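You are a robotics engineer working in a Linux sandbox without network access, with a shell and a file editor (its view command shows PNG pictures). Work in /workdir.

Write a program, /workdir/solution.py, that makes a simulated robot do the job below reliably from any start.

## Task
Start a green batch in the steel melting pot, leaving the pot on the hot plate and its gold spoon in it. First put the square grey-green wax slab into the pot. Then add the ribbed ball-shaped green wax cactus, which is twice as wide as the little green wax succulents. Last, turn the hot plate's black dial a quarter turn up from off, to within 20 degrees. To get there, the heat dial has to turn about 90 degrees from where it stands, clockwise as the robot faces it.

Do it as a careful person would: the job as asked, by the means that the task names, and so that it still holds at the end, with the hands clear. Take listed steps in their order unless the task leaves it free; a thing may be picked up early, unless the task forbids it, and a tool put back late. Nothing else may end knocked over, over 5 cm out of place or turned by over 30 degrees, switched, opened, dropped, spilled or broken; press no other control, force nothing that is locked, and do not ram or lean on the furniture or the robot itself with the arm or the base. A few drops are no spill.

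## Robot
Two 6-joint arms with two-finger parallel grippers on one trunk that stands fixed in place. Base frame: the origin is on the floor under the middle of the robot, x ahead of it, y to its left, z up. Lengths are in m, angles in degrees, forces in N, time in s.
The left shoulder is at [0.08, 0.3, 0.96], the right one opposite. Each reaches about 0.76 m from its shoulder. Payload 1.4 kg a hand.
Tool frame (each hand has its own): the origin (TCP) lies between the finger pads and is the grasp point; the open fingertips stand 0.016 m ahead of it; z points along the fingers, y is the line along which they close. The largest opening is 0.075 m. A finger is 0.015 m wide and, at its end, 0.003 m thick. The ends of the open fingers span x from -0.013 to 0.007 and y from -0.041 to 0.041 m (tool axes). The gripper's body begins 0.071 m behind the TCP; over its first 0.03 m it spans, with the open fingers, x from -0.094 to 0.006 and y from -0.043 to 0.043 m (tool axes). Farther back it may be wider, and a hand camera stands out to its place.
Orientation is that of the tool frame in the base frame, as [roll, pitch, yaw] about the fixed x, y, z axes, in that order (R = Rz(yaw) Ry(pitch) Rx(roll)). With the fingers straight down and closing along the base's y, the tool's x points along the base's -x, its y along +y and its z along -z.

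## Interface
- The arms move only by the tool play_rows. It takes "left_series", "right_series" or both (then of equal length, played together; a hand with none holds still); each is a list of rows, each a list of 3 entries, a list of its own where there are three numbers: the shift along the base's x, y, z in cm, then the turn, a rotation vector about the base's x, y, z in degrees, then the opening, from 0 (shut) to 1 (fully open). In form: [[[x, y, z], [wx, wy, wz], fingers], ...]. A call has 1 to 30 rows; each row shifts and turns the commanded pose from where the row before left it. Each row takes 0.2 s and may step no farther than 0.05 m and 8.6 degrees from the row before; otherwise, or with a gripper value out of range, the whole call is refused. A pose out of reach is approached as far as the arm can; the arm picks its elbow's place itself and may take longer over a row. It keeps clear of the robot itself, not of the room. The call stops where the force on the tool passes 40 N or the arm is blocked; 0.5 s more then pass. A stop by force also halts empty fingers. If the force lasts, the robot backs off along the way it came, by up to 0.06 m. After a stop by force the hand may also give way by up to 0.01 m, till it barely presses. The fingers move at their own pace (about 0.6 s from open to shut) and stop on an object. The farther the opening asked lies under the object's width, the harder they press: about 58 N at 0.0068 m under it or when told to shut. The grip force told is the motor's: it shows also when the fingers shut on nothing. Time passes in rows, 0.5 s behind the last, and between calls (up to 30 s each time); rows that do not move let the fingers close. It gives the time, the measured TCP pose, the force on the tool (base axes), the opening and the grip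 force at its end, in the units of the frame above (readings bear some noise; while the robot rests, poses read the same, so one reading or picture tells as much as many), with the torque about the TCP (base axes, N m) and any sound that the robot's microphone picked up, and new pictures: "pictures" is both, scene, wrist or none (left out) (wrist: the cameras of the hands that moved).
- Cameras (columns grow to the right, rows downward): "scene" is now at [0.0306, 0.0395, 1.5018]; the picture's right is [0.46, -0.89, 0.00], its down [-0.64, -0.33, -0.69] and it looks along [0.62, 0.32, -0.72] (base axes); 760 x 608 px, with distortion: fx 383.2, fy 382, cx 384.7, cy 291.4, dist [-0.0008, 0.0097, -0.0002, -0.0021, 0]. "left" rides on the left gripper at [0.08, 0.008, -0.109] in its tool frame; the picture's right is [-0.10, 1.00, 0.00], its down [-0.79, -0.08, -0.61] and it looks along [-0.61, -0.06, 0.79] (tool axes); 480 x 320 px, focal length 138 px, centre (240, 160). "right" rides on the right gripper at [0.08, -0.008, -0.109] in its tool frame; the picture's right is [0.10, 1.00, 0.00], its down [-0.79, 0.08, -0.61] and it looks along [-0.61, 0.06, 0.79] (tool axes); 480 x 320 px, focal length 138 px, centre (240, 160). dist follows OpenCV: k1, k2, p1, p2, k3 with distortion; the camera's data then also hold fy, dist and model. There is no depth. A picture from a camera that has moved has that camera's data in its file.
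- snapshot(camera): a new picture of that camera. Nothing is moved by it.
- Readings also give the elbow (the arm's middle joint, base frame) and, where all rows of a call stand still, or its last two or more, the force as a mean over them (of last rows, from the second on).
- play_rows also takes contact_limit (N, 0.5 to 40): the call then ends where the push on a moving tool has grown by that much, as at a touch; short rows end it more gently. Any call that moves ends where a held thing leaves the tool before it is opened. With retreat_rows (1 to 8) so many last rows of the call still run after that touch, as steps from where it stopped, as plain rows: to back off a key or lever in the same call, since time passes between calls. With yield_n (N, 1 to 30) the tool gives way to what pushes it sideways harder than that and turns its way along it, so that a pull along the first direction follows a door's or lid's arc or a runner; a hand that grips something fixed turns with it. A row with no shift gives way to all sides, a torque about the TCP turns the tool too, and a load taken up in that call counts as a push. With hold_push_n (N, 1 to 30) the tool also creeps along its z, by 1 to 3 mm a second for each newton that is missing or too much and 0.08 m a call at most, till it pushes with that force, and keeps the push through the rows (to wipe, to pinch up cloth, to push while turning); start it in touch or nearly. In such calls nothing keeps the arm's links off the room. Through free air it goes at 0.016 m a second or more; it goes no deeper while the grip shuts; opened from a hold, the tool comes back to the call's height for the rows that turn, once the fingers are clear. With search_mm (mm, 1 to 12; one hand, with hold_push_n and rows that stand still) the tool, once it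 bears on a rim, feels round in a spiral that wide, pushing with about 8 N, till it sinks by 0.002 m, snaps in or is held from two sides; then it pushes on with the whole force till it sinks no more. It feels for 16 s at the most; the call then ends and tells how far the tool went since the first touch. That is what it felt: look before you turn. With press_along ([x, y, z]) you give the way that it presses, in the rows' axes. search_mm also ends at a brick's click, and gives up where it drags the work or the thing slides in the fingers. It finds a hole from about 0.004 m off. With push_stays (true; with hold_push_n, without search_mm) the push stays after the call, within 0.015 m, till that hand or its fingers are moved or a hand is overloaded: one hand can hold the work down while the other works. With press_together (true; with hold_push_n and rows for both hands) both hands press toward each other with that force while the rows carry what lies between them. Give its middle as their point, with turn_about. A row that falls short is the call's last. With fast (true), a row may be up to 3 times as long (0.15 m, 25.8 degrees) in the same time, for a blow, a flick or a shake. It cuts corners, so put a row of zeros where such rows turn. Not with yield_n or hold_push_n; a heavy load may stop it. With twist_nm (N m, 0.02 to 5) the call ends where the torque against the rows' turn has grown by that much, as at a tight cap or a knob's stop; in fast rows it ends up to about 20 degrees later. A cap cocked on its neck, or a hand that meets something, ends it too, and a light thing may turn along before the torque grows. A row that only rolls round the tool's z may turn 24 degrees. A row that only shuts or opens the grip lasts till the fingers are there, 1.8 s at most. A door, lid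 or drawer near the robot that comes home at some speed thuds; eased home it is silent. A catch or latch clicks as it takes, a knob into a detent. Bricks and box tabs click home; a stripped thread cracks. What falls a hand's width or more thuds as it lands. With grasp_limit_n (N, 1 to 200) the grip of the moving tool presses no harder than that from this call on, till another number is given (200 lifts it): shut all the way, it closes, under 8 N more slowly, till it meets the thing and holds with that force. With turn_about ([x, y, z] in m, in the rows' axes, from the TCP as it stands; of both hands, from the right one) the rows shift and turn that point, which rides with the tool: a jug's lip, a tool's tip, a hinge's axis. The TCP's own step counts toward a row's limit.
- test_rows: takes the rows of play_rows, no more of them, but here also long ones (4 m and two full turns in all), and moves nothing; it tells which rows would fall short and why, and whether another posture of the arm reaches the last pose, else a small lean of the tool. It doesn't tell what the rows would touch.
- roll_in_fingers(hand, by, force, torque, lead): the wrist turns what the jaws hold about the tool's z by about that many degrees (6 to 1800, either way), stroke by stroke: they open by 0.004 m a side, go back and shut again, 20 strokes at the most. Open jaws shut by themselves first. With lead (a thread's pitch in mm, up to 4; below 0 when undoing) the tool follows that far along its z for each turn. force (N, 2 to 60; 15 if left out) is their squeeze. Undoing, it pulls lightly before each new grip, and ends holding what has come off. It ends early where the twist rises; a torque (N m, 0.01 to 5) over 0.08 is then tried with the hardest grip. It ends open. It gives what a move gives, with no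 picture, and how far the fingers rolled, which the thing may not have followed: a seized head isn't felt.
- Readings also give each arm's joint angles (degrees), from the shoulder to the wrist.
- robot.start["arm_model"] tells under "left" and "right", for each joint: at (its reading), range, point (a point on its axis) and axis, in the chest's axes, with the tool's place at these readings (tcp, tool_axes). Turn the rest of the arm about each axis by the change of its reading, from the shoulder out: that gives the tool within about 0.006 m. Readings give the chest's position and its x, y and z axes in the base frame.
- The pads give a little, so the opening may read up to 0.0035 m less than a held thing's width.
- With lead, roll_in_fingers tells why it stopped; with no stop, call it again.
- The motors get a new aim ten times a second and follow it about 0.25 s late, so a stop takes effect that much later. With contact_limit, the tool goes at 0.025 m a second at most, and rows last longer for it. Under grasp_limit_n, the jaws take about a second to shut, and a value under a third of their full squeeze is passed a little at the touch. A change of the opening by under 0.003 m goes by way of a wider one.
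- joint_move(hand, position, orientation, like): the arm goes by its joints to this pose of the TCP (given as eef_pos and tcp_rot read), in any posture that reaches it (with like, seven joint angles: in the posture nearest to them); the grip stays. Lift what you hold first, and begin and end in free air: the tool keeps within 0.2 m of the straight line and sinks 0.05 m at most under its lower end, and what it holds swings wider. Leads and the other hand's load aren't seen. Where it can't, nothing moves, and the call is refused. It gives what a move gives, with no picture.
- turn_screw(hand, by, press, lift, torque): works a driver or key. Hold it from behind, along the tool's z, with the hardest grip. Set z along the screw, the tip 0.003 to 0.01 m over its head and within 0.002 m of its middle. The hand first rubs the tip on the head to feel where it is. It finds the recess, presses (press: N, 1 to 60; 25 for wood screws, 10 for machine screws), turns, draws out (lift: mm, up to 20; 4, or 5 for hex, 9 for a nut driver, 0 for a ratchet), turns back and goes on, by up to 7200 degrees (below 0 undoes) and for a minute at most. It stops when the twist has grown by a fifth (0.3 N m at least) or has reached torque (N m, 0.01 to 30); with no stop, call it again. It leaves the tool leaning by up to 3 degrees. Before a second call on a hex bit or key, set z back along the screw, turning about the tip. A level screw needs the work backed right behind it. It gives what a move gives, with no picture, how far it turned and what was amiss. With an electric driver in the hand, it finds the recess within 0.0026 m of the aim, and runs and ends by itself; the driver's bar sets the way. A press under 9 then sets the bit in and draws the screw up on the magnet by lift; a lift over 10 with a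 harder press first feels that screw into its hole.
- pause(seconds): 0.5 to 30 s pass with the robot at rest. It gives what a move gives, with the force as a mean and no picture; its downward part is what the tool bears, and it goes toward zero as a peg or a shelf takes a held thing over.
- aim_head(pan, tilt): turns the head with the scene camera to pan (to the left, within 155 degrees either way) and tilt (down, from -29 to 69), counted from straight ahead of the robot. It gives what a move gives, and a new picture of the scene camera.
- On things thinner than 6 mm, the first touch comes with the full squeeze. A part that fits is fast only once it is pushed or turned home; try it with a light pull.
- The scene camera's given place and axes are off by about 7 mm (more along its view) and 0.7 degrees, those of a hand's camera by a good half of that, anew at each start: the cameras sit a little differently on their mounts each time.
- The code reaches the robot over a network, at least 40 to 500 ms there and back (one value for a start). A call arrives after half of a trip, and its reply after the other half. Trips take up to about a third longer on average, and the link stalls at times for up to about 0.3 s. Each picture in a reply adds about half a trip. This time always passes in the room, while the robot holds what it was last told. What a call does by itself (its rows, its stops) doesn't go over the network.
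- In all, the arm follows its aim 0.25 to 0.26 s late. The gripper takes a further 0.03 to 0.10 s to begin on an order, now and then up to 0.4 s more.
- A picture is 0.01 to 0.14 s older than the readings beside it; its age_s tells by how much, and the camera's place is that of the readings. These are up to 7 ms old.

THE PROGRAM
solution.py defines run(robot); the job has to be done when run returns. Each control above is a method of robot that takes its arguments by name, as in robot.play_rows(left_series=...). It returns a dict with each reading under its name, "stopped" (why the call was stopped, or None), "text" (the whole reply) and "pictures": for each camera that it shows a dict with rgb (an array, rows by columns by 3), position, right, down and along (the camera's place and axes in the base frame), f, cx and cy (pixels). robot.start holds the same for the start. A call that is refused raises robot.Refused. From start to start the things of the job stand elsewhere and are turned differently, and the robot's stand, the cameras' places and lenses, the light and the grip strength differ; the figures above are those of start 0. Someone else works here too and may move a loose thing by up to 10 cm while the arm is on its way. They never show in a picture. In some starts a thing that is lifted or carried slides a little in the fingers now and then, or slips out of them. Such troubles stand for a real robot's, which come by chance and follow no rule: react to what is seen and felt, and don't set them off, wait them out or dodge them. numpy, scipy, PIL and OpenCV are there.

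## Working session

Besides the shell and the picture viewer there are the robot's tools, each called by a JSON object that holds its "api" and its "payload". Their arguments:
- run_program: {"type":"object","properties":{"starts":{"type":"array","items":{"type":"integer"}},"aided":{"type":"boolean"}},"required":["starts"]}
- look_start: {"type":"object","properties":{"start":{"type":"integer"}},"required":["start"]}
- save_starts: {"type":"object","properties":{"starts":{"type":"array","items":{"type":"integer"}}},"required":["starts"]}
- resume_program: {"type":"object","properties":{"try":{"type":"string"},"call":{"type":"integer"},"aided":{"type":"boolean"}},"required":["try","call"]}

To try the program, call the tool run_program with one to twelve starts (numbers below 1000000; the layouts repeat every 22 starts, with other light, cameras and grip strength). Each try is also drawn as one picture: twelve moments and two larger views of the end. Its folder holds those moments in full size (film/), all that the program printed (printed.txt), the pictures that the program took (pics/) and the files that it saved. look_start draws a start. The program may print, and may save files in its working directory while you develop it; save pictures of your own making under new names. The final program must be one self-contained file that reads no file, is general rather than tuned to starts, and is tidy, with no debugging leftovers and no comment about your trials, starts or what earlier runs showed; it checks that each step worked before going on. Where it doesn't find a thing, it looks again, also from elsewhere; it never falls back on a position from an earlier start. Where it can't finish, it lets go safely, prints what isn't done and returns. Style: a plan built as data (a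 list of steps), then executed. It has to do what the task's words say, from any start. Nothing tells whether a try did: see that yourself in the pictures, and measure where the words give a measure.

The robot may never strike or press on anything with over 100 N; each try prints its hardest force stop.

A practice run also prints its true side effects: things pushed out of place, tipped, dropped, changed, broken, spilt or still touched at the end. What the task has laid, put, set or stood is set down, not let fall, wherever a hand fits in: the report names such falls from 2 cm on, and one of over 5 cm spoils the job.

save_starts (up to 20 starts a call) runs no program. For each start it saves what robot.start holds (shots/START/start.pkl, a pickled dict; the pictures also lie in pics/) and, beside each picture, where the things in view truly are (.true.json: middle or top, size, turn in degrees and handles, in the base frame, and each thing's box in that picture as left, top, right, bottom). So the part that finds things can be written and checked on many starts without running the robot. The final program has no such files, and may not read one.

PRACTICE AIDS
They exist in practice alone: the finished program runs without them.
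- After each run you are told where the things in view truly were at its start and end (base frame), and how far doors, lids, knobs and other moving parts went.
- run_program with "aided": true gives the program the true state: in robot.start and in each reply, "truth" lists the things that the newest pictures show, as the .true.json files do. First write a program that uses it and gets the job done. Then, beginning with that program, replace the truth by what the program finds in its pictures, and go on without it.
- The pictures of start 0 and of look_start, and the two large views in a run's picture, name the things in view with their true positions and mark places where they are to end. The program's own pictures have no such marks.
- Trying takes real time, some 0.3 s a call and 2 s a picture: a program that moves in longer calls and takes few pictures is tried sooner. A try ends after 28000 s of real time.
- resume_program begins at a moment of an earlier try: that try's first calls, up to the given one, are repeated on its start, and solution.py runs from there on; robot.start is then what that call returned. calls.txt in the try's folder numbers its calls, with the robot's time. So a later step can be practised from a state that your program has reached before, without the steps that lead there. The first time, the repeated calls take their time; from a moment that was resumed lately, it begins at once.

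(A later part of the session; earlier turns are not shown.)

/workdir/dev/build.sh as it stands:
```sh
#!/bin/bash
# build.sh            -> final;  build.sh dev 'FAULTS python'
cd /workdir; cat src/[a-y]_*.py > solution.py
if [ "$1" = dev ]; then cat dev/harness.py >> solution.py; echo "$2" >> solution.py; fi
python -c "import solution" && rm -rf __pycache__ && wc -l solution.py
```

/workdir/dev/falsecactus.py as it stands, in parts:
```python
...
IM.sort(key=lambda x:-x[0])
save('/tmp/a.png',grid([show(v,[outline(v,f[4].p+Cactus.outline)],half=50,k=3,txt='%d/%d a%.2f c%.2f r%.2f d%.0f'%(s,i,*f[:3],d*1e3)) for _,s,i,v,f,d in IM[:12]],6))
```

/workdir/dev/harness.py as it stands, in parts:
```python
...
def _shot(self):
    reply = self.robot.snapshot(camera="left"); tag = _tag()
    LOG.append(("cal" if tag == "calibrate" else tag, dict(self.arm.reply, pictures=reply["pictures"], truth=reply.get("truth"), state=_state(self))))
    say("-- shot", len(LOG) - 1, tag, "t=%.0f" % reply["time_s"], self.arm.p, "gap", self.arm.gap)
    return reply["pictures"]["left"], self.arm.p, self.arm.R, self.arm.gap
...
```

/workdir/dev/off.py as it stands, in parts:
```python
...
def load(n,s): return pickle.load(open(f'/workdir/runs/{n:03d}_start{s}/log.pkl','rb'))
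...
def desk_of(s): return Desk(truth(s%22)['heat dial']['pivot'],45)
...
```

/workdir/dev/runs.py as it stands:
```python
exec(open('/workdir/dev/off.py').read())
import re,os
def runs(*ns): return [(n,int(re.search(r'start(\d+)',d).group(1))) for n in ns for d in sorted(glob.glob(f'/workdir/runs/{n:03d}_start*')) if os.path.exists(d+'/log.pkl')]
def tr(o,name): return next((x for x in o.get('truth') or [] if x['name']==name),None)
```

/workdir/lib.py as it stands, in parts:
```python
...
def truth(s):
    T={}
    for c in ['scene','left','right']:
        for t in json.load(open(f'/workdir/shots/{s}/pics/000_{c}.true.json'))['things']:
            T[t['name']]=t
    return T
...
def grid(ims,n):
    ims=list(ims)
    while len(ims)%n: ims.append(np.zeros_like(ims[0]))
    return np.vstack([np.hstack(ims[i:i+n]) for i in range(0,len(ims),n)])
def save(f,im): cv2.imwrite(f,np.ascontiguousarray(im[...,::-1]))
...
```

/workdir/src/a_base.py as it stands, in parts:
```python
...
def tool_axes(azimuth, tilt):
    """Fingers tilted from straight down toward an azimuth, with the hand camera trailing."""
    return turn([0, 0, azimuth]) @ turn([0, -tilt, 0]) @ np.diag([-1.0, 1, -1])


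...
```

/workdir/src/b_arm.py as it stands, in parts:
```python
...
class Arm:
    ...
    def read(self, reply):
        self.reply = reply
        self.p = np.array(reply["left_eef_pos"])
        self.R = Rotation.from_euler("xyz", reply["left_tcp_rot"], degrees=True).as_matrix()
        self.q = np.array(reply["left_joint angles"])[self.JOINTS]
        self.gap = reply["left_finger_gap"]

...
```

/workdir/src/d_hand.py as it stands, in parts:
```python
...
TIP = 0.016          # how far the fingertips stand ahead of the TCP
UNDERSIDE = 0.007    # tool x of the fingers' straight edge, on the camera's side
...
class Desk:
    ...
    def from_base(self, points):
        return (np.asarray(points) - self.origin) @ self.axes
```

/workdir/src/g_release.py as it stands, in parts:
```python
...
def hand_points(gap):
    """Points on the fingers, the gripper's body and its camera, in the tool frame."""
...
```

{"api": "run_program", "payload": {"starts": [1,2,3,5], "aided": true}}

```text
start 1: the program crashed; ended at 8 s after 4 calls; force stops 0; side effects: none; picture: runs/021_start1/film.png
truly, at the start (base frame, m): grey-green wax slab middle [0.403, 0.12, 0.759], turned -45.0 degrees; steel melting pot middle [0.62, 0.248, 0.849], turned -43.0 degrees; green wax cactus middle [0.405, 0.483, 0.764], turned -37.0 degrees; heat dial middle [0.61, 0.138, 0.778], turned to 0.0 degrees (shut 0.0, open 252.0); lime wax heart middle [0.466, 0.419, 0.81], turned -156.0 degrees; flat daisy mould middle [0.484, 0.256, 0.755], turned -32.0 degrees; lime wax heart middle [0.479, 0.415, 0.803], turned 122.0 degrees; rose-shaped wax succulent middle [0.473, 0.378, 0.759], turned -45.0 degrees; pointed wax succulent middle [0.495, 0.356, 0.758], turned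 -45.0 degrees; lime wax heart middle [0.478, 0.435, 0.808], turned 72.0 degrees; tulip glass of lime hearts middle [0.478, 0.423, 0.777], turned 6.0 degrees; pink heart mould middle [0.336, 0.419, 0.756], turned -42.0 degrees; plump-leaved wax succulent middle [0.526, 0.346, 0.757], turned -45.0 degrees; ochre wax heart middle [0.437, 0.435, 0.754], turned 155.0 degrees; tulip glass of sage hearts middle [0.521, 0.397, 0.777], turned -11.0 degrees; bead-leaved wax succulent middle [0.55, 0.33, 0.757], turned -45.0 degrees
truly, at the end (base frame, m): grey-green wax slab middle [0.403, 0.12, 0.759], turned -45.0 degrees; steel melting pot middle [0.62, 0.248, 0.849], turned -43.0 degrees; green wax cactus middle [0.405, 0.483, 0.764], turned -37.0 degrees; heat dial middle [0.61, 0.138, 0.778], turned to 0.0 degrees (shut 0.0, open 252.0); gloves box middle [0.52, -0.422, 0.752], turned -34.0 degrees; white tissue middle [0.551, -0.167, 0.794], its own corners [[0.514, -0.192, 0.772], [0.547, -0.209, 0.779], [0.594, -0.146, 0.784], [0.564, -0.136, 0.763]], 47% lying open; dye chips box middle [0.561, -0.459, 0.791], turned -56.0 degrees; power strip middle [0.619, -0.23, 0.767], turned -62.0 degrees; cotton wicks box middle [0.614, -0.239, 0.737], turned -37.0 degrees; hot plate plug middle [0.64, -0.205, 0.794], turned -62.0 degrees; vanilla oil bottle cap middle [0.283, 0.792, 1.055], turned -135.0 degrees; steel weighing dish middle [0.371, 0.739, 1.01], turned -45.0 degrees; scrap of wrapping film middle [0.616, -0.15, 0.763], turned -38.0 degrees; vanilla oil bottle middle [0.283, 0.792, 1.018], turned -135.0 degrees; seven-cup succulent mould middle [0.194, 0.529, 0.836], turned -35.0 degrees; red power switch middle [0.674, -0.201, 0.785], turned to 11.0 degrees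 (shut -11.0, open 11.0)
truly, parts that move: heat dial turns from 0 (shut) to 252 (open) degrees: 0 at the start, 0 to 0 on the way, 0 at the end; red power switch turns from -11 (shut) to 11 (open) degrees: 11 at the start, 11 to 11 on the way, 11 at the end
Traceback (most recent call last):
  File "solution.py", line 1373, in run
    _run(robot)
    ~~~~^^^^^^^
  File "solution.py", line 1294, in run
    step(job, **arguments)
    ~~~~^^^^^^^^^^^^^^^^^^
  File "solution.py", line 1045, in calibrate
    shots.append(self.shot())
                 ~~~~~~~~~^^
  File "solution.py", line 1333, in _shot
    say("-- shot", len(LOG) - 1, tag, "t=%.0f" % reply["time_s"], self.arm.p, "gap", self.arm.gap)
                                                 ~~~~~^^^^^^^^^^
KeyError: 'time_s'

start 2: the program crashed; ended at 8 s after 4 calls; force stops 0; side effects: none; picture: runs/021_start2/film.png
truly, at the start (base frame, m): grey-green wax slab middle [0.438, 0.085, 0.759], turned -45.0 degrees; steel melting pot middle [0.656, 0.212, 0.849], turned -43.0 degrees; green wax cactus middle [0.44, 0.448, 0.764], turned -37.0 degrees; heat dial middle [0.645, 0.103, 0.778], turned to 0.0 degrees (shut 0.0, open 252.0); pink heart mould middle [0.371, 0.384, 0.756], turned -42.0 degrees; rose-shaped wax succulent middle [0.508, 0.342, 0.759], turned -45.0 degrees; sage wax heart middle [0.546, 0.359, 0.803], turned 144.0 degrees; ochre wax heart middle [0.472, 0.399, 0.754], turned 155.0 degrees; tulip glass of lime hearts middle [0.513, 0.387, 0.777], turned 6.0 degrees; pointed wax succulent middle [0.531, 0.321, 0.758], turned -45.0 degrees; flat daisy mould middle [0.519, 0.221, 0.755], turned -32.0 degrees; tulip glass of sage hearts middle [0.556, 0.362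, 0.777], turned -11.0 degrees; orange daisy glass candle middle [0.499, 0.436, 0.771], turned -45.0 degrees; plump-leaved wax succulent middle [0.562, 0.31, 0.757], turned -45.0 degrees; white tissue middle [0.586, -0.203, 0.794], its own corners [[0.549, -0.227, 0.772], [0.582, -0.244, 0.779], [0.629, -0.181, 0.784], [0.599, -0.171, 0.763]], 47% lying open; bead-leaved wax succulent middle [0.586, 0.294, 0.757], turned -45.0 degrees
truly, at the end (base frame, m): grey-green wax slab middle [0.438, 0.085, 0.759], turned -45.0 degrees; steel melting pot middle [0.656, 0.212, 0.849], turned -43.0 degrees; green wax cactus middle [0.44, 0.448, 0.764], turned -37.0 degrees; heat dial middle [0.645, 0.103, 0.778], turned to 0.0 degrees (shut 0.0, open 252.0); white tissue middle [0.586, -0.203, 0.794], its own corners [[0.549, -0.227, 0.772], [0.582, -0.244, 0.779], [0.629, -0.181, 0.784], [0.599, -0.171, 0.763]], 47% lying open; gloves box middle [0.555, -0.457, 0.752], turned -34.0 degrees; vanilla oil bottle cap middle [0.318, 0.757, 1.055], turned -135.0 degrees; vanilla oil bottle middle [0.318, 0.757, 1.018], turned -135.0 degrees; power strip middle [0.654, -0.266, 0.767], turned -62.0 degrees; steel weighing dish middle [0.407, 0.704, 1.01], turned -45.0 degrees; cotton wicks box middle [0.649, -0.274, 0.737], turned -37.0 degrees; dye chips box middle [0.596, -0.495, 0.791], turned -56.0 degrees; hot plate plug middle [0.675, -0.241, 0.794], turned -62.0 degrees; scrap of wrapping film middle [0.652, -0.186, 0.763], turned -38.0 degrees; lavender oil bottle cap middle [0.297, 0.806, 1.055], turned -153.0 degrees; seven-cup succulent mould middle [0.229, 0.494, 0.836], turned -35.0 degrees
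truly, parts that move: heat dial turns from 0 (shut) to 252 (open) degrees: 0 at the start, 0 to 0 on the way, 0 at the end
Traceback (most recent call last):
  File "solution.py", line 1373, in run
    _run(robot)
    ~~~~^^^^^^^
  File "solution.py", line 1294, in run
    step(job, **arguments)
    ~~~~^^^^^^^^^^^^^^^^^^
  File "solution.py", line 1045, in calibrate
    shots.append(self.shot())
                 ~~~~~~~~~^^
  File "solution.py", line 1333, in _shot
    say("-- shot", len(LOG) - 1, tag, "t=%.0f" % reply["time_s"], self.arm.p, "gap", self.arm.gap)
                                                 ~~~~~^^^^^^^^^^
KeyError: 'time_s'

start 3: the program crashed; ended at 8 s after 4 calls; force stops 0; side effects: none; picture: runs/021_start3/film.png
truly, at the start (base frame, m): grey-green wax slab middle [0.474, 0.049, 0.759], turned -45.0 degrees; steel melting pot middle [0.691, 0.177, 0.849], turned -43.0 degrees; green wax cactus middle [0.476, 0.412, 0.764], turned -37.0 degrees; heat dial middle [0.68, 0.067, 0.778], turned to 0.0 degrees (shut 0.0, open 252.0); pink heart mould middle [0.407, 0.349, 0.756], turned -42.0 degrees; lime wax heart middle [0.537, 0.349, 0.81], turned -156.0 degrees; lime wax heart middle [0.55, 0.344, 0.803], turned 122.0 degrees; ochre wax heart middle [0.508, 0.364, 0.754], turned 155.0 degrees; lime wax heart middle [0.549, 0.365, 0.808], turned 72.0 degrees; tulip glass of lime hearts middle [0.548, 0.352, 0.777], turned 6.0 degrees; rose-shaped wax succulent middle [0.544, 0.307, 0.759], turned -45.0 degrees; sage wax heart middle [0.581, 0.324, 0.803], turned 144.0 degrees; orange daisy glass candle middle [0.534, 0.401, 0.771], turned -45.0 degrees; pointed wax succulent middle [0.566, 0.285, 0.758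], turned -45.0 degrees; seven-cup succulent mould middle [0.264, 0.458, 0.836], turned -35.0 degrees; black plastic spacer middle [0.449, 0.467, 0.753], turned -129.0 degrees
truly, at the end (base frame, m): grey-green wax slab middle [0.474, 0.049, 0.759], turned -45.0 degrees; steel melting pot middle [0.691, 0.177, 0.849], turned -43.0 degrees; green wax cactus middle [0.476, 0.412, 0.764], turned -37.0 degrees; heat dial middle [0.68, 0.067, 0.778], turned to 0.0 degrees (shut 0.0, open 252.0); white tissue middle [0.621, -0.238, 0.794], its own corners [[0.585, -0.262, 0.772], [0.617, -0.28, 0.779], [0.664, -0.216, 0.784], [0.634, -0.207, 0.763]], 47% lying open; vanilla oil bottle cap middle [0.354, 0.721, 1.055], turned -135.0 degrees; vanilla oil bottle middle [0.354, 0.721, 1.018], turned -135.0 degrees; steel weighing dish middle [0.442, 0.668, 1.01], turned -45.0 degrees; lavender oil bottle cap middle [0.332, 0.771, 1.055], turned -153.0 degrees; cedar oil bottle cap middle [0.283, 0.792, 1.055], turned -125.0 degrees; seven-cup succulent mould middle [0.264, 0.458, 0.836], turned -35.0 degrees; lavender oil bottle middle [0.332, 0.771, 1.018], turned -153.0 degrees; cedar oil bottle middle [0.283, 0.792, 1.018], turned -125.0 degrees; gloves box middle [0.591, -0.492, 0.752], turned -34.0 degrees; blue silicone tub middle [0.342, 0.547, 0.838], turned -45.0 degrees; power strip middle [0.69, -0.301, 0.767], turned -62.0 degrees
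truly, parts that move: heat dial turns from 0 (shut) to 252 (open) degrees: 0 at the start, 0 to 0 on the way, 0 at the end; tool case lid turns from 0 (shut) to 100 (open) degrees: -0 at the start, -0 to -0 on the way, -0 at the end
Traceback (most recent call last):
  File "solution.py", line 1373, in run
    _run(robot)
    ~~~~^^^^^^^
  File "solution.py", line 1294, in run
    step(job, **arguments)
    ~~~~^^^^^^^^^^^^^^^^^^
  File "solution.py", line 1045, in calibrate
    shots.append(self.shot())
                 ~~~~~~~~~^^
  File "solution.py", line 1333, in _shot
    say("-- shot", len(LOG) - 1, tag, "t=%.0f" % reply["time_s"], self.arm.p, "gap", self.arm.gap)
                                                 ~~~~~^^^^^^^^^^
KeyError: 'time_s'

start 5: the program crashed; ended at 7 s after 4 calls; force stops 0; side effects: none; picture: runs/021_start5/film.png
truly, at the start (base frame, m): grey-green wax slab middle [0.438, 0.085, 0.759], turned -45.0 degrees; steel melting pot middle [0.656, 0.212, 0.849], turned -43.0 degrees; green wax cactus middle [0.44, 0.448, 0.764], turned -37.0 degrees; heat dial middle [0.645, 0.103, 0.778], turned to 0.0 degrees (shut 0.0, open 252.0); pink heart mould middle [0.371, 0.384, 0.756], turned -42.0 degrees; rose-shaped wax succulent middle [0.508, 0.342, 0.759], turned -45.0 degrees; sage wax heart middle [0.546, 0.359, 0.803], turned 144.0 degrees; ochre wax heart middle [0.472, 0.399, 0.754], turned 155.0 degrees; tulip glass of lime hearts middle [0.513, 0.387, 0.777], turned 6.0 degrees; pointed wax succulent middle [0.531, 0.321, 0.758], turned -45.0 degrees; sage wax heart middle [0.557, 0.352, 0.801], turned -144.0 degrees; flat daisy mould middle [0.519, 0.221, 0.755], turned -32.0 degrees; tulip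 glass of sage hearts middle [0.556, 0.362, 0.777], turned -11.0 degrees; orange daisy glass candle middle [0.499, 0.436, 0.771], turned -45.0 degrees; plump-leaved wax succulent middle [0.562, 0.31, 0.757], turned -45.0 degrees; bead-leaved wax succulent middle [0.586, 0.294, 0.757], turned -45.0 degrees
truly, at the end (base frame, m): grey-green wax slab middle [0.438, 0.085, 0.759], turned -45.0 degrees; steel melting pot middle [0.656, 0.212, 0.849], turned -43.0 degrees; green wax cactus middle [0.44, 0.448, 0.764], turned -37.0 degrees; heat dial middle [0.645, 0.103, 0.778], turned to 0.0 degrees (shut 0.0, open 252.0); white tissue middle [0.586, -0.203, 0.794], its own corners [[0.549, -0.227, 0.772], [0.582, -0.244, 0.779], [0.629, -0.181, 0.784], [0.599, -0.171, 0.763]], 47% lying open; gloves box middle [0.555, -0.457, 0.752], turned -34.0 degrees; vanilla oil bottle cap middle [0.318, 0.757, 1.055], turned -135.0 degrees; vanilla oil bottle middle [0.318, 0.757, 1.018], turned -135.0 degrees; steel weighing dish middle [0.407, 0.704, 1.01], turned -45.0 degrees; power strip middle [0.654, -0.266, 0.767], turned -62.0 degrees; seven-cup succulent mould middle [0.229, 0.494, 0.836], turned -35.0 degrees; dye chips box middle [0.596, -0.495, 0.791], turned -56.0 degrees; cotton wicks box middle [0.649, -0.274, 0.737], turned -37.0 degrees; hot plate plug middle [0.675, -0.241, 0.794], turned -62.0 degrees; blue silicone tub middle [0.306, 0.582, 0.838], turned -45.0 degrees; lavender oil bottle cap middle [0.297, 0.806, 1.055], turned -153.0 degrees
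truly, parts that move: heat dial turns from 0 (shut) to 252 (open) degrees: 0 at the start, 0 to 0 on the way, 0 at the end; tool case lid turns from 0 (shut) to 100 (open) degrees: -0 at the start, -0 to -0 on the way, -0 at the end
Traceback (most recent call last):
  File "solution.py", line 1373, in run
    _run(robot)
    ~~~~^^^^^^^
  File "solution.py", line 1294, in run
    step(job, **arguments)
    ~~~~^^^^^^^^^^^^^^^^^^
  File "solution.py", line 1045, in calibrate
    shots.append(self.shot())
                 ~~~~~~~~~^^
  File "solution.py", line 1333, in _shot
    say("-- shot", len(LOG) - 1, tag, "t=%.0f" % reply["time_s"], self.arm.p, "gap", self.arm.gap)
                                                 ~~~~~^^^^^^^^^^
KeyError: 'time_s'
```

```bash
cd /workdir && sed -i 's/"t=%.0f" % reply\["time_s"\]/"t=%.0f" % self.arm.reply["time_s"]/' dev/harness.py && dev/build.sh dev 'FAULTS={1:[("drop","slab",2,.5),("drop","cactus",2,.3)],2:[("drop","slab",4,.3),("drop","cactus",2,1.0)],3:[("move","slab",.07,-.07),("move","cactus",-.05,-.08)],5:[("move","slab",-.1,0),("drop","cactus",4,.3)]}'
```

```text
1376 solution.py
```

{"api": "run_program", "payload": {"starts": [1], "aided": true}}

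```text
start 1: the program ran to its end; ended at 285 s after 162 calls; force stops 0; side effects: none; picture: runs/022_start1/film.png
truly, at the start (base frame, m): grey-green wax slab middle [0.403, 0.12, 0.759], turned -45.0 degrees; steel melting pot middle [0.62, 0.248, 0.849], turned -43.0 degrees; green wax cactus middle [0.405, 0.483, 0.764], turned -37.0 degrees; heat dial middle [0.61, 0.138, 0.778], turned to 0.0 degrees (shut 0.0, open 252.0); lime wax heart middle [0.466, 0.419, 0.81], turned -156.0 degrees; flat daisy mould middle [0.484, 0.256, 0.755], turned -32.0 degrees; lime wax heart middle [0.479, 0.415, 0.803], turned 122.0 degrees; rose-shaped wax succulent middle [0.473, 0.378, 0.759], turned -45.0 degrees; pointed wax succulent middle [0.495, 0.356, 0.758], turned -45.0 degrees; lime wax heart middle [0.478, 0.435, 0.808], turned 72.0 degrees; tulip glass of lime hearts middle [0.478, 0.423, 0.777], turned 6.0 degrees; pink heart mould middle [0.336, 0.419, 0.756], turned -42.0 degrees; plump-leaved wax succulent middle [0.526, 0.346, 0.757], turned -45.0 degrees; ochre wax heart middle [0.437, 0.435, 0.754], turned 155.0 degrees; tulip glass of sage hearts middle [0.521, 0.397, 0.777], turned -11.0 degrees; bead-leaved wax succulent middle [0.55, 0.33, 0.757], turned -45.0 degrees
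truly, at the end (base frame, m): grey-green wax slab middle [0.645, 0.222, 0.829], turned -18.0 degrees; steel melting pot middle [0.62, 0.248, 0.849], turned -43.0 degrees; green wax cactus middle [0.638, 0.22, 0.853], turned -70.0 degrees; heat dial middle [0.61, 0.138, 0.778], turned to 89.6 degrees (shut 0.0, open 252.0); gloves box middle [0.52, -0.422, 0.752], turned -34.0 degrees; white tissue middle [0.551, -0.167, 0.794], its own corners [[0.514, -0.192, 0.772], [0.547, -0.209, 0.779], [0.594, -0.146, 0.784], [0.564, -0.136, 0.763]], 47% lying open; dye chips box middle [0.561, -0.459, 0.791], turned -56.0 degrees; power strip middle [0.619, -0.23, 0.767], turned -62.0 degrees; cotton wicks box middle [0.614, -0.239, 0.737], turned -37.0 degrees; hot plate plug middle [0.64, -0.205, 0.794], turned -62.0 degrees; scrap of wrapping film middle [0.616, -0.15, 0.763], turned -38.0 degrees; seven-cup succulent mould middle [0.194, 0.529, 0.836], turned -35.0 degrees; red power switch middle [0.674, -0.201, 0.785], turned to 11.0 degrees (shut -11.0, open 11.0); blue silicone tub middle [0.271, 0.617, 0.838], turned -45.0 degrees; tool case lid middle [0.246, 0.564, 0.815], turned to -0.0 degrees (shut 0.0, open 100.0); mica box middle [0.733, -0.276, 0.8], turned -24.0 degrees
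truly, parts that move: heat dial turns from 0 (shut) to 252 (open) degrees: 0 at the start, 0 to 89.6 on the way, 89.6 at the end; red power switch turns from -11 (shut) to 11 (open) degrees: 11 at the start, 11 to 11 on the way, 11 at the end; tool case lid turns from 0 (shut) to 100 (open) degrees: -0 at the start, -0 to -0 on the way, -0 at the end
Trying again, because the wax slab slipped out.
Trying again, because the wax cactus slipped out.
Done.
```

```bash
cd /workdir && grep -vE "^(read_dial|-- shot.*(turn_dial|calibrate))" runs/022_start1/say.txt | cut -c1-130 | head -120
```

```text
start 1 [('drop', 'slab', 2, 0.5), ('drop', 'cactus', 2, 0.3)]
-- head 2 5 52
spot_wax wax slab [401,117,750]
spot_wax wax cactus [405,483,750]
-- shot 3 inspect_pot t=16 [509,239,970] gap 0.075
measure_pot [0,4,-2] 0.030
-- shot 4 inspect_pot t=21 [560,234,1009] gap 0.075
measure_pot [3,3,-1] 0.030
-- shot 5 inspect_pot/look_into_pot t=24 [620,227,984] gap 0.075
measure_pot [4,-1,-2] 0.030
green_in_pot -0.126
-- shot 6 pick/approach t=32 [409,110,889] gap 0.075
spot_wax wax slab [404,121,750]
fit_wax wax slab [405,121,748] 2.000
fit_wax wax slab [405,121,748] 2.000
measure_wax [4,4,-2]
-- shot 7 pick/approach t=35 [413,112,811] gap 0.075
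spot_wax wax slab [405,123,750]
fit_wax wax slab [406,122,748] 2.000
fit_wax wax slab [406,122,748] 2.000
measure_wax [1,1,0]
INJECT drop [416,114,821]
INTERRUPTED the wax slab slipped out [417,114,875]
-- shot 8 look_into_pot t=60 [625,228,979] gap 0.001
measure_pot [0,0,0] 0.030
green_in_pot -0.122
-- head 9 5 52
spot_wax wax slab [403,116,750]
-- shot 10 pick/approach t=76 [412,109,887] gap 0.075
spot_wax wax slab [407,123,750]
fit_wax wax slab [408,122,748] 2.000
fit_wax wax slab [408,122,748] 2.000
measure_wax [4,6,-2]
-- shot 11 pick/approach t=78 [416,114,812] gap 0.075
spot_wax wax slab [408,122,750]
fit_wax wax slab [408,122,748] 1.991
fit_wax wax slab [408,122,748] 1.991
measure_wax [1,-1,0]
-- shot 12 pick t=91 [417,112,874] gap 0.054
measure_held [12,0,21] 0
-- shot 13 put_in_pot/look_into_pot t=96 [622,227,975] gap 0.054
measure_held [13,1,22] 4
measure_pot [-1,0,1] 0.030
green_in_pot -0.124
plan_release [-9,2,-14] tilt 35 fall 21
-- shot 14 put_in_pot t=100 [646,226,952] gap 0.054
measure_held [13,0,22] 1
measure_pot [0,0,1] 0.012
plan_release [-9,3,-14] tilt 35 fall 21
-- shot 15 look_into_pot t=118 [625,226,981] gap 0.063
measure_pot [0,-2,-1] 0.030
green_in_pot 0.091
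-- shot 16 pick/approach t=127 [346,459,870] gap 0.069
spot_wax wax cactus [401,479,750]
fit_wax wax cactus [412,484,744] 1.855
fit_wax wax cactus [412,484,744] 1.855
measure_wax [8,1,-6]
-- shot 17 pick/approach t=131 [390,474,802] gap 0.069
spot_wax wax cactus [399,478,750]
fit_wax wax cactus [410,483,746] 1.644
fit_wax wax cactus [410,482,746] 1.621
measure_wax [-2,-1,1]
INJECT drop [399,478,798]
INTERRUPTED the wax cactus slipped out [369,464,862]
-- shot 18 look_into_pot t=157 [626,222,986] gap 0.000
measure_pot [0,-1,-1] 0.030
green_in_pot 0.094
-- head 19 5 52
spot_wax wax cactus [399,480,750]
-- shot 20 pick/approach t=171 [341,454,871] gap 0.069
spot_wax wax cactus [394,476,750]
fit_wax wax cactus [408,481,742] 1.824
fit_wax wax cactus [408,481,743] 1.827
measure_wax [9,1,-7]
-- shot 21 pick/approach t=174 [386,469,801] gap 0.069
spot_wax wax cactus [393,473,750]
fit_wax wax cactus [407,478,743] 1.448
fit_wax wax cactus [405,478,743] 1.460
measure_wax [-3,-3,1]
-- shot 22 pick t=187 [370,461,864] gap 0.051
measure_held [9,-1,20] 8
-- shot 23 put_in_pot/look_into_pot t=193 [625,220,983] gap 0.051
measure_held [10,0,19] 2
measure_pot [0,0,1] 0.030
green_in_pot 0.094
plan_release [-12,1,-12] tilt 35 fall 3
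-- shot 24 put_in_pot t=197 [643,222,936] gap 0.051
measure_held [11,0,17] 1
measure_pot [-1,0,0] 0.012
plan_release [-10,0,-14] tilt 35 fall 3
-- shot 25 look_into_pot t=214 [625,223,980] gap 0.059
measure_pot [1,0,0] 0.030
green_in_pot 0.512
```

{"api": "run_program", "payload": {"starts": [2,3,5], "aided": true}}

```text
start 2: the program ran to its end; ended at 307 s after 180 calls; force stops 0; side effects: none; picture: runs/023_start2/film.png
truly, at the start (base frame, m): grey-green wax slab middle [0.438, 0.085, 0.759], turned -45.0 degrees; steel melting pot middle [0.656, 0.212, 0.849], turned -43.0 degrees; green wax cactus middle [0.44, 0.448, 0.764], turned -37.0 degrees; heat dial middle [0.645, 0.103, 0.778], turned to 0.0 degrees (shut 0.0, open 252.0); pink heart mould middle [0.371, 0.384, 0.756], turned -42.0 degrees; rose-shaped wax succulent middle [0.508, 0.342, 0.759], turned -45.0 degrees; sage wax heart middle [0.546, 0.359, 0.803], turned 144.0 degrees; ochre wax heart middle [0.472, 0.399, 0.754], turned 155.0 degrees; tulip glass of lime hearts middle [0.513, 0.387, 0.777], turned 6.0 degrees; pointed wax succulent middle [0.531, 0.321, 0.758], turned -45.0 degrees; flat daisy mould middle [0.519, 0.221, 0.755], turned -32.0 degrees; tulip glass of sage hearts middle [0.556, 0.362, 0.777], turned -11.0 degrees; orange daisy glass candle middle [0.499, 0.436, 0.771], turned -45.0 degrees; plump-leaved wax succulent middle [0.562, 0.31, 0.757], turned -45.0 degrees; white tissue middle [0.586, -0.203, 0.794], its own corners [[0.549, -0.227, 0.772], [0.582, -0.244, 0.779], [0.629, -0.181, 0.784], [0.599, -0.171, 0.763]], 47% lying open; bead-leaved wax succulent middle [0.586, 0.294, 0.757], turned -45.0 degrees
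truly, at the end (base frame, m): grey-green wax slab middle [0.678, 0.187, 0.835], turned -110.0 degrees; steel melting pot middle [0.655, 0.212, 0.849], turned -42.0 degrees; green wax cactus middle [0.681, 0.183, 0.859], turned -72.0 degrees; heat dial middle [0.645, 0.103, 0.778], turned to 84.6 degrees (shut 0.0, open 252.0); white tissue middle [0.586, -0.203, 0.794], its own corners [[0.549, -0.227, 0.772], [0.582, -0.244, 0.779], [0.629, -0.181, 0.784], [0.599, -0.171, 0.763]], 47% lying open; gloves box middle [0.555, -0.457, 0.752], turned -34.0 degrees; power strip middle [0.654, -0.266, 0.767], turned -62.0 degrees; steel weighing dish middle [0.407, 0.704, 1.01], turned -45.0 degrees; cotton wicks box middle [0.649, -0.274, 0.737], turned -37.0 degrees; dye chips box middle [0.596, -0.495, 0.791], turned -56.0 degrees; hot plate plug middle [0.675, -0.241, 0.794], turned -62.0 degrees; scrap of wrapping film middle [0.652, -0.186, 0.763], turned -38.0 degrees; seven-cup succulent mould middle [0.229, 0.494, 0.836], turned -35.0 degrees; blue silicone tub middle [0.306, 0.582, 0.838], turned -45.0 degrees; red power switch middle [0.709, -0.237, 0.785], turned to 11.0 degrees (shut -11.0, open 11.0); tool case lid middle [0.282, 0.529, 0.815], turned to -0.0 degrees (shut 0.0, open 100.0)
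truly, parts that move: heat dial turns from 0 (shut) to 252 (open) degrees: 0 at the start, 0 to 84.6 on the way, 84.6 at the end; tool case lid turns from 0 (shut) to 100 (open) degrees: -0 at the start, -0 to -0 on the way, -0 at the end; red power switch turns from -11 (shut) to 11 (open) degrees: 11 at the start, 11 to 11 on the way, 11 at the end
Trying again, because the wax slab slipped out.
Trying again, because the wax cactus slipped out.
Done.

start 3: the program ran to its end; ended at 265 s after 162 calls; force stops 0; side effects: none; picture: runs/023_start3/film.png
truly, at the start (base frame, m): grey-green wax slab middle [0.474, 0.049, 0.759], turned -45.0 degrees; steel melting pot middle [0.691, 0.177, 0.849], turned -43.0 degrees; green wax cactus middle [0.476, 0.412, 0.764], turned -37.0 degrees; heat dial middle [0.68, 0.067, 0.778], turned to 0.0 degrees (shut 0.0, open 252.0); pink heart mould middle [0.407, 0.349, 0.756], turned -42.0 degrees; lime wax heart middle [0.537, 0.349, 0.81], turned -156.0 degrees; lime wax heart middle [0.55, 0.344, 0.803], turned 122.0 degrees; ochre wax heart middle [0.508, 0.364, 0.754], turned 155.0 degrees; lime wax heart middle [0.549, 0.365, 0.808], turned 72.0 degrees; tulip glass of lime hearts middle [0.548, 0.352, 0.777], turned 6.0 degrees; rose-shaped wax succulent middle [0.544, 0.307, 0.759], turned -45.0 degrees; sage wax heart middle [0.581, 0.324, 0.803], turned 144.0 degrees; orange daisy glass candle middle [0.534, 0.401, 0.771], turned -45.0 degrees; pointed wax succulent middle [0.566, 0.285, 0.758], turned -45.0 degrees; seven-cup succulent mould middle [0.264, 0.458, 0.836], turned -35.0 degrees; black plastic spacer middle [0.449, 0.467, 0.753], turned -129.0 degrees
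truly, at the end (base frame, m): steel melting pot middle [0.691, 0.177, 0.849], turned -43.0 degrees; green wax cactus middle [0.709, 0.152, 0.853], turned -70.0 degrees; heat dial middle [0.68, 0.067, 0.778], turned to 85.4 degrees (shut 0.0, open 252.0); vanilla oil bottle cap middle [0.354, 0.721, 1.055], turned -135.0 degrees; white tissue middle [0.621, -0.238, 0.794], its own corners [[0.585, -0.262, 0.772], [0.617, -0.28, 0.779], [0.664, -0.216, 0.784], [0.634, -0.207, 0.763]], 47% lying open; vanilla oil bottle middle [0.354, 0.721, 1.018], turned -135.0 degrees; steel weighing dish middle [0.442, 0.668, 1.01], turned -45.0 degrees; seven-cup succulent mould middle [0.264, 0.458, 0.836], turned -35.0 degrees; gloves box middle [0.591, -0.492, 0.752], turned -34.0 degrees; blue silicone tub middle [0.342, 0.547, 0.838], turned -45.0 degrees; power strip middle [0.69, -0.301, 0.767], turned -62.0 degrees; tool case lid middle [0.317, 0.493, 0.815], turned to -0.0 degrees (shut 0.0, open 100.0); cotton wicks box middle [0.684, -0.31, 0.737], turned -37.0 degrees; hot plate plug middle [0.711, -0.276, 0.794], turned -62.0 degrees; dye chips box middle [0.631, -0.53, 0.791], turned -56.0 degrees; red power switch middle [0.745, -0.272, 0.785], turned to 11.0 degrees (shut -11.0, open 11.0)
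truly, parts that move: heat dial turns from 0 (shut) to 252 (open) degrees: 0 at the start, 0 to 85.4 on the way, 85.4 at the end; tool case lid turns from 0 (shut) to 100 (open) degrees: -0 at the start, -0 to -0 on the way, -0 at the end; red power switch turns from -11 (shut) to 11 (open) degrees: 11 at the start, 11 to 11 on the way, 11 at the end
Trying again, because the wax slab is not where it was.
Done.

start 5: the program ran to its end; ended at 257 s after 159 calls; force stops 0; side effects: none; picture: runs/023_start5/film.png
truly, at the start (base frame, m): grey-green wax slab middle [0.438, 0.085, 0.759], turned -45.0 degrees; steel melting pot middle [0.656, 0.212, 0.849], turned -43.0 degrees; green wax cactus middle [0.44, 0.448, 0.764], turned -37.0 degrees; heat dial middle [0.645, 0.103, 0.778], turned to 0.0 degrees (shut 0.0, open 252.0); pink heart mould middle [0.371, 0.384, 0.756], turned -42.0 degrees; rose-shaped wax succulent middle [0.508, 0.342, 0.759], turned -45.0 degrees; sage wax heart middle [0.546, 0.359, 0.803], turned 144.0 degrees; ochre wax heart middle [0.472, 0.399, 0.754], turned 155.0 degrees; tulip glass of lime hearts middle [0.513, 0.387, 0.777], turned 6.0 degrees; pointed wax succulent middle [0.531, 0.321, 0.758], turned -45.0 degrees; sage wax heart middle [0.557, 0.352, 0.801], turned -144.0 degrees; flat daisy mould middle [0.519, 0.221, 0.755], turned -32.0 degrees; tulip glass of sage hearts middle [0.556, 0.362, 0.777], turned -11.0 degrees; orange daisy glass candle middle [0.499, 0.436, 0.771], turned -45.0 degrees; plump-leaved wax succulent middle [0.562, 0.31, 0.757], turned -45.0 degrees; bead-leaved wax succulent middle [0.586, 0.294, 0.757], turned -45.0 degrees
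truly, at the end (base frame, m): grey-green wax slab middle [0.682, 0.185, 0.829], turned -17.0 degrees; steel melting pot middle [0.656, 0.213, 0.849], turned -45.0 degrees; green wax cactus middle [0.674, 0.182, 0.853], turned -149.0 degrees; heat dial middle [0.645, 0.103, 0.778], turned to 87.9 degrees (shut 0.0, open 252.0); white tissue middle [0.586, -0.203, 0.794], its own corners [[0.549, -0.227, 0.772], [0.582, -0.244, 0.779], [0.629, -0.181, 0.784], [0.599, -0.171, 0.763]], 47% lying open; gloves box middle [0.555, -0.457, 0.752], turned -34.0 degrees; steel weighing dish middle [0.407, 0.704, 1.01], turned -45.0 degrees; power strip middle [0.654, -0.266, 0.767], turned -62.0 degrees; seven-cup succulent mould middle [0.229, 0.494, 0.836], turned -35.0 degrees; dye chips box middle [0.596, -0.495, 0.791], turned -56.0 degrees; cotton wicks box middle [0.649, -0.274, 0.737], turned -37.0 degrees; blue silicone tub middle [0.306, 0.582, 0.838], turned -45.0 degrees; hot plate plug middle [0.675, -0.241, 0.794], turned -62.0 degrees; scrap of wrapping film middle [0.652, -0.186, 0.763], turned -38.0 degrees; tool case lid middle [0.282, 0.529, 0.815], turned to -0.0 degrees (shut 0.0, open 100.0); red power switch middle [0.709, -0.237, 0.785], turned to 11.0 degrees (shut -11.0, open 11.0)
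truly, parts that move: heat dial turns from 0 (shut) to 252 (open) degrees: 0 at the start, 0 to 87.9 on the way, 87.9 at the end; tool case lid turns from 0 (shut) to 100 (open) degrees: -0 at the start, -0 to -0 on the way, -0 at the end; red power switch turns from -11 (shut) to 11 (open) degrees: 11 at the start, 11 to 11 on the way, 11 at the end
Trying again, because the wax cactus slipped out.
Done.
```

```bash
cd /workdir && for s in 2 3 5; do grep -E "^(start|INJ|INT|measure_wax|fit_wax|plan_rel|green|-- head|-- shot.*(approach|search))" runs/023_start$s/say.txt | cut -c1-100 | awk '/^fit_wax/{printf " [%s %s]",$4,$5;next} /^measure_wax/{printf " => %s",$2;next} {printf "\n%s",$0}'; echo; done
cat > dev/sheet.py <<'E'
import sys,glob,pickle,numpy as np,cv2
sys.path.insert(0,'/workdir');from lib import grid,save
# usage: sheet.py run:start:i,j,k ...
ims=[]
for a in sys.argv[1:]:
    n,s,ii=a.split(':');L=pickle.load(open(f'/workdir/runs/{int(n):03d}_start{s}/log.pkl','rb'))
    for i in map(int,ii.split(',')):
        t,o=L[i]
        if 'left' in o['pictures'] and t!='scene': im=o['pictures']['left']['rgb'][::-1,::-1][70:,90:390].copy()
        else: im=o['pictures']['scene']['rgb'][170:420,200:500].copy()
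        cv2.putText(im,f'{s}/{i} {t}',(4,14),0,.45,(255,255,0));ims.append(im)
n=min(len(ims),6 if len(ims)>12 else 4);im=grid(ims,n)
if n<6: im=cv2.resize(im,None,fx=1.4,fy=1.4,interpolation=cv2.INTER_CUBIC)
save('/tmp/a.png',im)
E
```

```text
start 2 [('drop', 'slab', 4, 0.3), ('drop', 'cactus', 2, 1.0)]
-- head 2 5 52
green_in_pot -0.126
-- shot 6 pick/approach t=30 [446,73,893] gap 0.074 [[442,89,749] 2.000] [[442,89,749] 2.000] => [6,7,-1]
-- shot 7 pick/approach t=33 [450,80,812] gap 0.074 [[442,88,750] 2.000] [[442,88,750] 2.000] => [-1,-1,0]
INJECT drop [517,97,945]
INTERRUPTED the wax slab slipped out [662,189,982]
green_in_pot -0.123
-- head 10 5 52
-- shot 11 pick/approach t=75 [527,85,893] gap 0.075 [[520,88,743] 1.957] [[520,88,743] 1.935] => [7,6,-7]
-- shot 12 pick/approach t=78 [531,92,808] gap 0.075 [[520,87,745] 1.948] [[520,87,745] 1.948] => [0,-1,2]
green_in_pot -0.124
plan_release [-13,4,-5] tilt 47 fall 18
plan_release [2,-1,-11] tilt 50 fall 22
green_in_pot 0.078
-- shot 17 pick/approach t=132 [381,415,873] gap 0.069 [[446,447,744] 1.798] [[446,447,745] 1.798] => [6,4,-5]
-- shot 18 pick/approach t=135 [420,436,801] gap 0.069 [[446,447,741] 1.652] [[446,447,742] 1.639] => [1,-1,-3]
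INJECT drop [400,422,858]
INTERRUPTED the wax cactus slipped out [397,421,857]
green_in_pot 0.084
-- head 20 5 52
-- shot 21 pick/approach t=174 [342,400,874] gap 0.069 [[414,428,744] 1.680] [[414,428,745] 1.697] => [12,1,-5]
-- shot 22 pick/approach t=178 [387,417,802] gap 0.069 [[414,427,745] 1.609] [[413,427,745] 1.607] => [0,-1,0]
green_in_pot 0.082
plan_release [-1,0,-12] tilt 47 fall 5
plan_release [0,0,-13] tilt 47 fall 5
green_in_pot 0.506

start 3 [('move', 'slab', 0.07, -0.07), ('move', 'cactus', -0.05, -0.08)]
-- head 2 5 52
green_in_pot -0.130
INJECT move ('move', 'slab', 0.07, -0.07)
-- shot 6 pick/approach t=30 [585,38,889] gap 0.075 [[584,38,739] 0.411] => None
green_in_pot -0.125
-- head 8 5 52
-- shot 9 pick/approach t=52 [488,31,893] gap 0.075 [[474,44,750] 2.000] [[474,44,750] 2.000] => [-3,5,0]
-- shot 10 pick/approach t=58 [483,36,818] gap 0.075 [[474,44,749] 2.000] [[474,44,749] 2.000] => [0,0,-1]
green_in_pot -0.125
plan_release [-2,5,-3] tilt 53 fall 29
plan_release [-1,5,-4] tilt 53 fall 28
green_in_pot 0.032
INJECT move ('move', 'cactus', -0.05, -0.08)
-- shot 15 pick/approach t=107 [442,284,873] gap 0.069 [[516,298,760] 0.694] [[481,420,750] 1.920] => [-18,110,0]
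-- shot 16 pick/approach t=110 [424,394,874] gap 0.069 [[482,418,750] 1.841] [[482,418,750] 1.791] => [1,-2,0]
-- shot 17 pick/approach t=113 [459,407,808] gap 0.069 [[482,418,750] 1.706] [[482,418,750] 1.681] => [0,0,0]
green_in_pot 0.035
plan_release [-9,2,-6] tilt 53 fall 11
plan_release [-8,1,-6] tilt 53 fall 12
green_in_pot 0.476

start 5 [('move', 'slab', -0.1, 0), ('drop', 'cactus', 4, 0.3)]
-- head 2 5 52
green_in_pot -0.126
INJECT move ('move', 'slab', -0.1, 0)
-- shot 6 pick/approach t=30 [371,8,890] gap 0.075 [[369,12,730] 0.543] [[438,77,747] 2.000] => [78,66,-3]
-- shot 7 pick/approach t=33 [447,68,889] gap 0.075 [[439,80,747] 2.000] [[439,80,747] 2.000] => [1,3,0]
-- shot 8 pick/approach t=35 [447,71,812] gap 0.075 [[440,80,747] 1.992] [[440,80,747] 1.992] => [0,0,1]
green_in_pot -0.115
plan_release [-5,2,-12] tilt 41 fall 24
plan_release [-6,3,-12] tilt 41 fall 25
green_in_pot 0.089
-- shot 13 pick/approach t=79 [382,414,873] gap 0.069 [[443,451,754] 1.834] [[444,451,754] 1.867] => [3,14,4]
-- shot 14 pick/approach t=82 [420,442,812] gap 0.069 [[442,452,753] 1.649] [[442,452,753] 1.625] => [-2,1,0]
INJECT drop [492,397,975]
INTERRUPTED the wax cactus slipped out [658,186,993]
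green_in_pot 0.092
-- head 17 5 52
-- shot 18 pick/approach t=124 [310,368,873] gap 0.069 [[380,402,750] 1.630] [[381,402,750] 1.613] => [12,10,0]
-- shot 19 pick/approach t=127 [356,391,808] gap 0.069 [[372,402,758] 1.476] [[371,402,758] 1.472] => [-8,0,7]
green_in_pot 0.091
plan_release [-3,0,-15] tilt 41 fall 2
plan_release [-4,0,-13] tilt 41 fall 3
green_in_pot 0.515
```

```bash
cd /workdir && python dev/sheet.py 23:2:10,11,12,20,21,22 23:3:6,15 23:5:17,18,19,20
```

```text
(no output)
```

View /tmp/a.png

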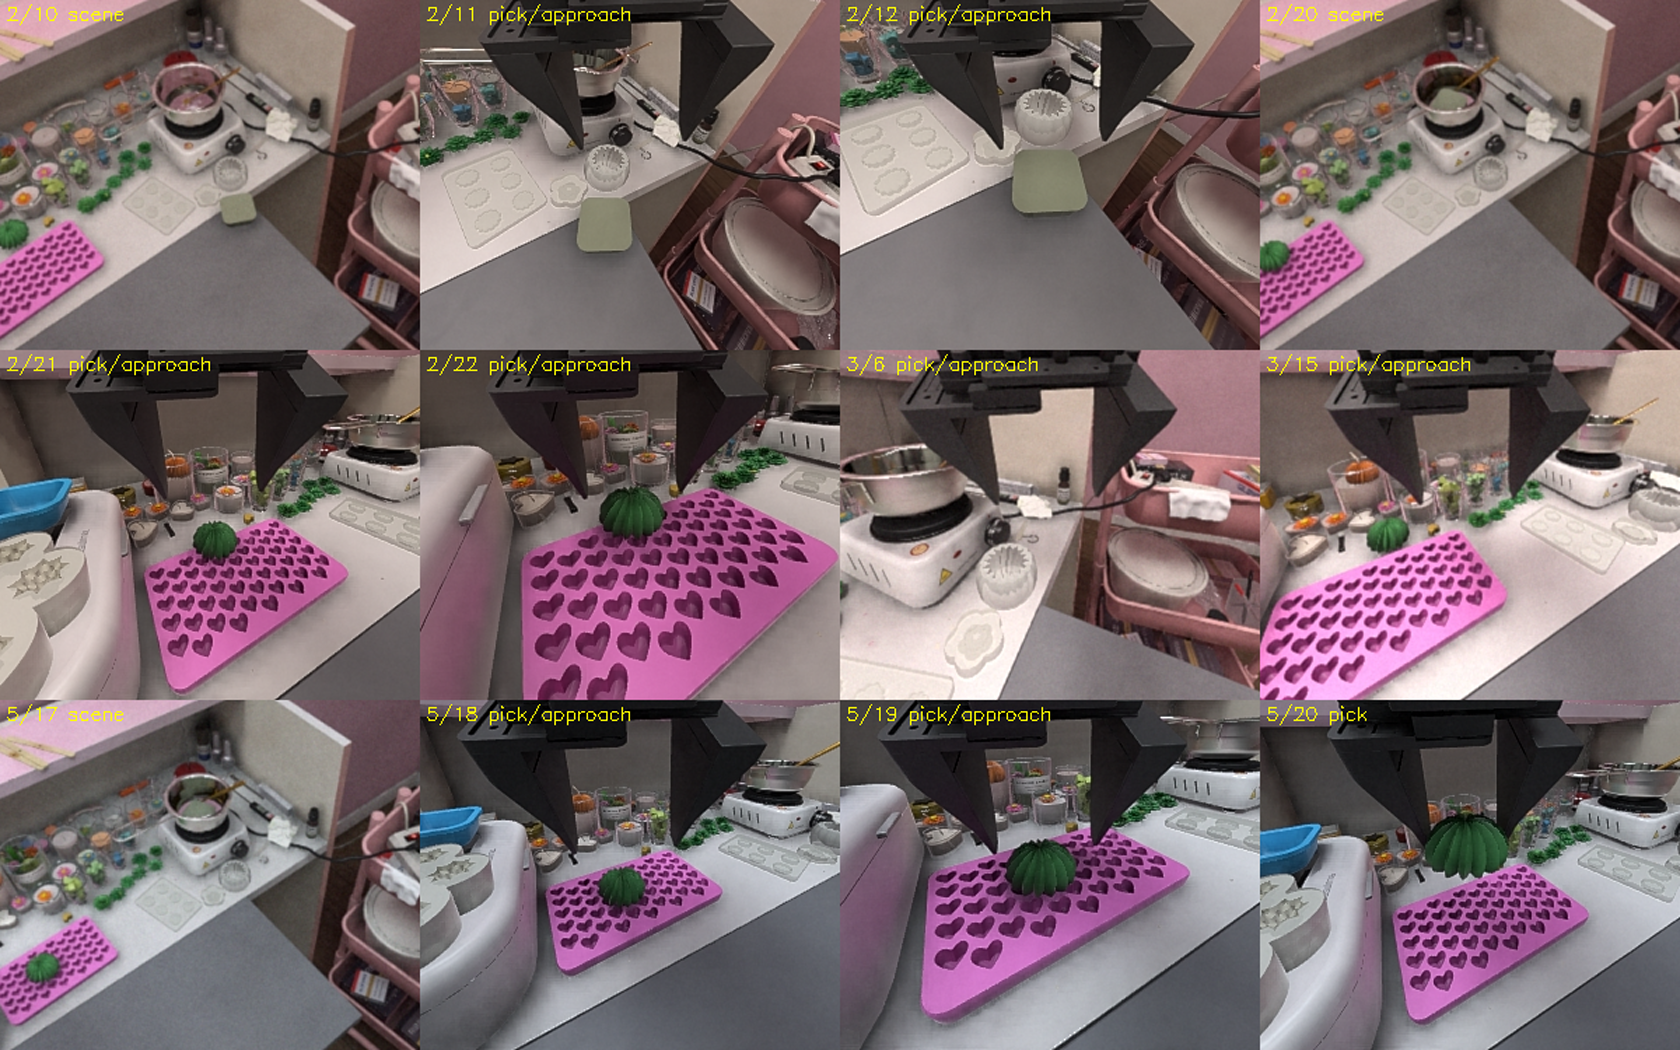

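```bash
cd /workdir && grep -h "^down" runs/0{18,19,20}*/say.txt | cut -d' ' -f3 | awk '{n++; if ($1=="False") f++} END{print n, f+0}'; python - <<'E'
exec(open('/workdir/dev/runs.py').read())
T=truth(2);d=desk_of(2)
import json
allT={}
for s in range(22):
    for f in glob.glob(f'/workdir/shots/{s}/pics/*.true.json'):
        j=json.load(open(f));j=j if isinstance(j,list) else j.get('things',j)
        for t in j:
            if 'middle' in t and 'size' in t:
                q=desk_of(s).from_base(t['middle'])
                if np.linalg.norm(q[:2]-[.09,.39])<.2 and 'wax heart' not in t['name']: allT.setdefault((t['name'],round(q[1],1)),(q.round(3),t['size'],t.get('turn',t.get('yaw'))))
for k,v in allT.items(): print(k[0],*v)
for sw in (-25,0,20,35):
    R=tool_axes(-20+sw,28);P=hand_points(.069)@R.T+[.091,.389,.752]-R@[UNDERSIDE,0,TIP]
    cam=P[-8:];print(sw,'cam',cam.min(0).round(3),cam.max(0).round(3),'max x',P[:,0].max().round(3), 'low pts',P[P[:,2]<.765][:,:2].min(0).round(3),P[P[:,2]<.765][:,:2].max(0).round(3))
E
```

```text
67 0
-25 cam [-0.024  0.472  0.823] [0.019 0.515 0.851] max x 0.17 low pts [0.06  0.355] [0.125 0.42 ]
0 cam [-0.058  0.425  0.823] [-0.018  0.464  0.851] max x 0.163 low pts [0.072 0.35 ] [0.114 0.427]
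20 cam [-0.065  0.382  0.823] [-0.034  0.412  0.851] max x 0.146 low pts [0.085 0.35 ] [0.102 0.428]
35 cam [-0.065  0.342  0.823] [-0.028  0.379  0.851] max x 0.159 low pts [0.076 0.35 ] [0.112 0.428]
```

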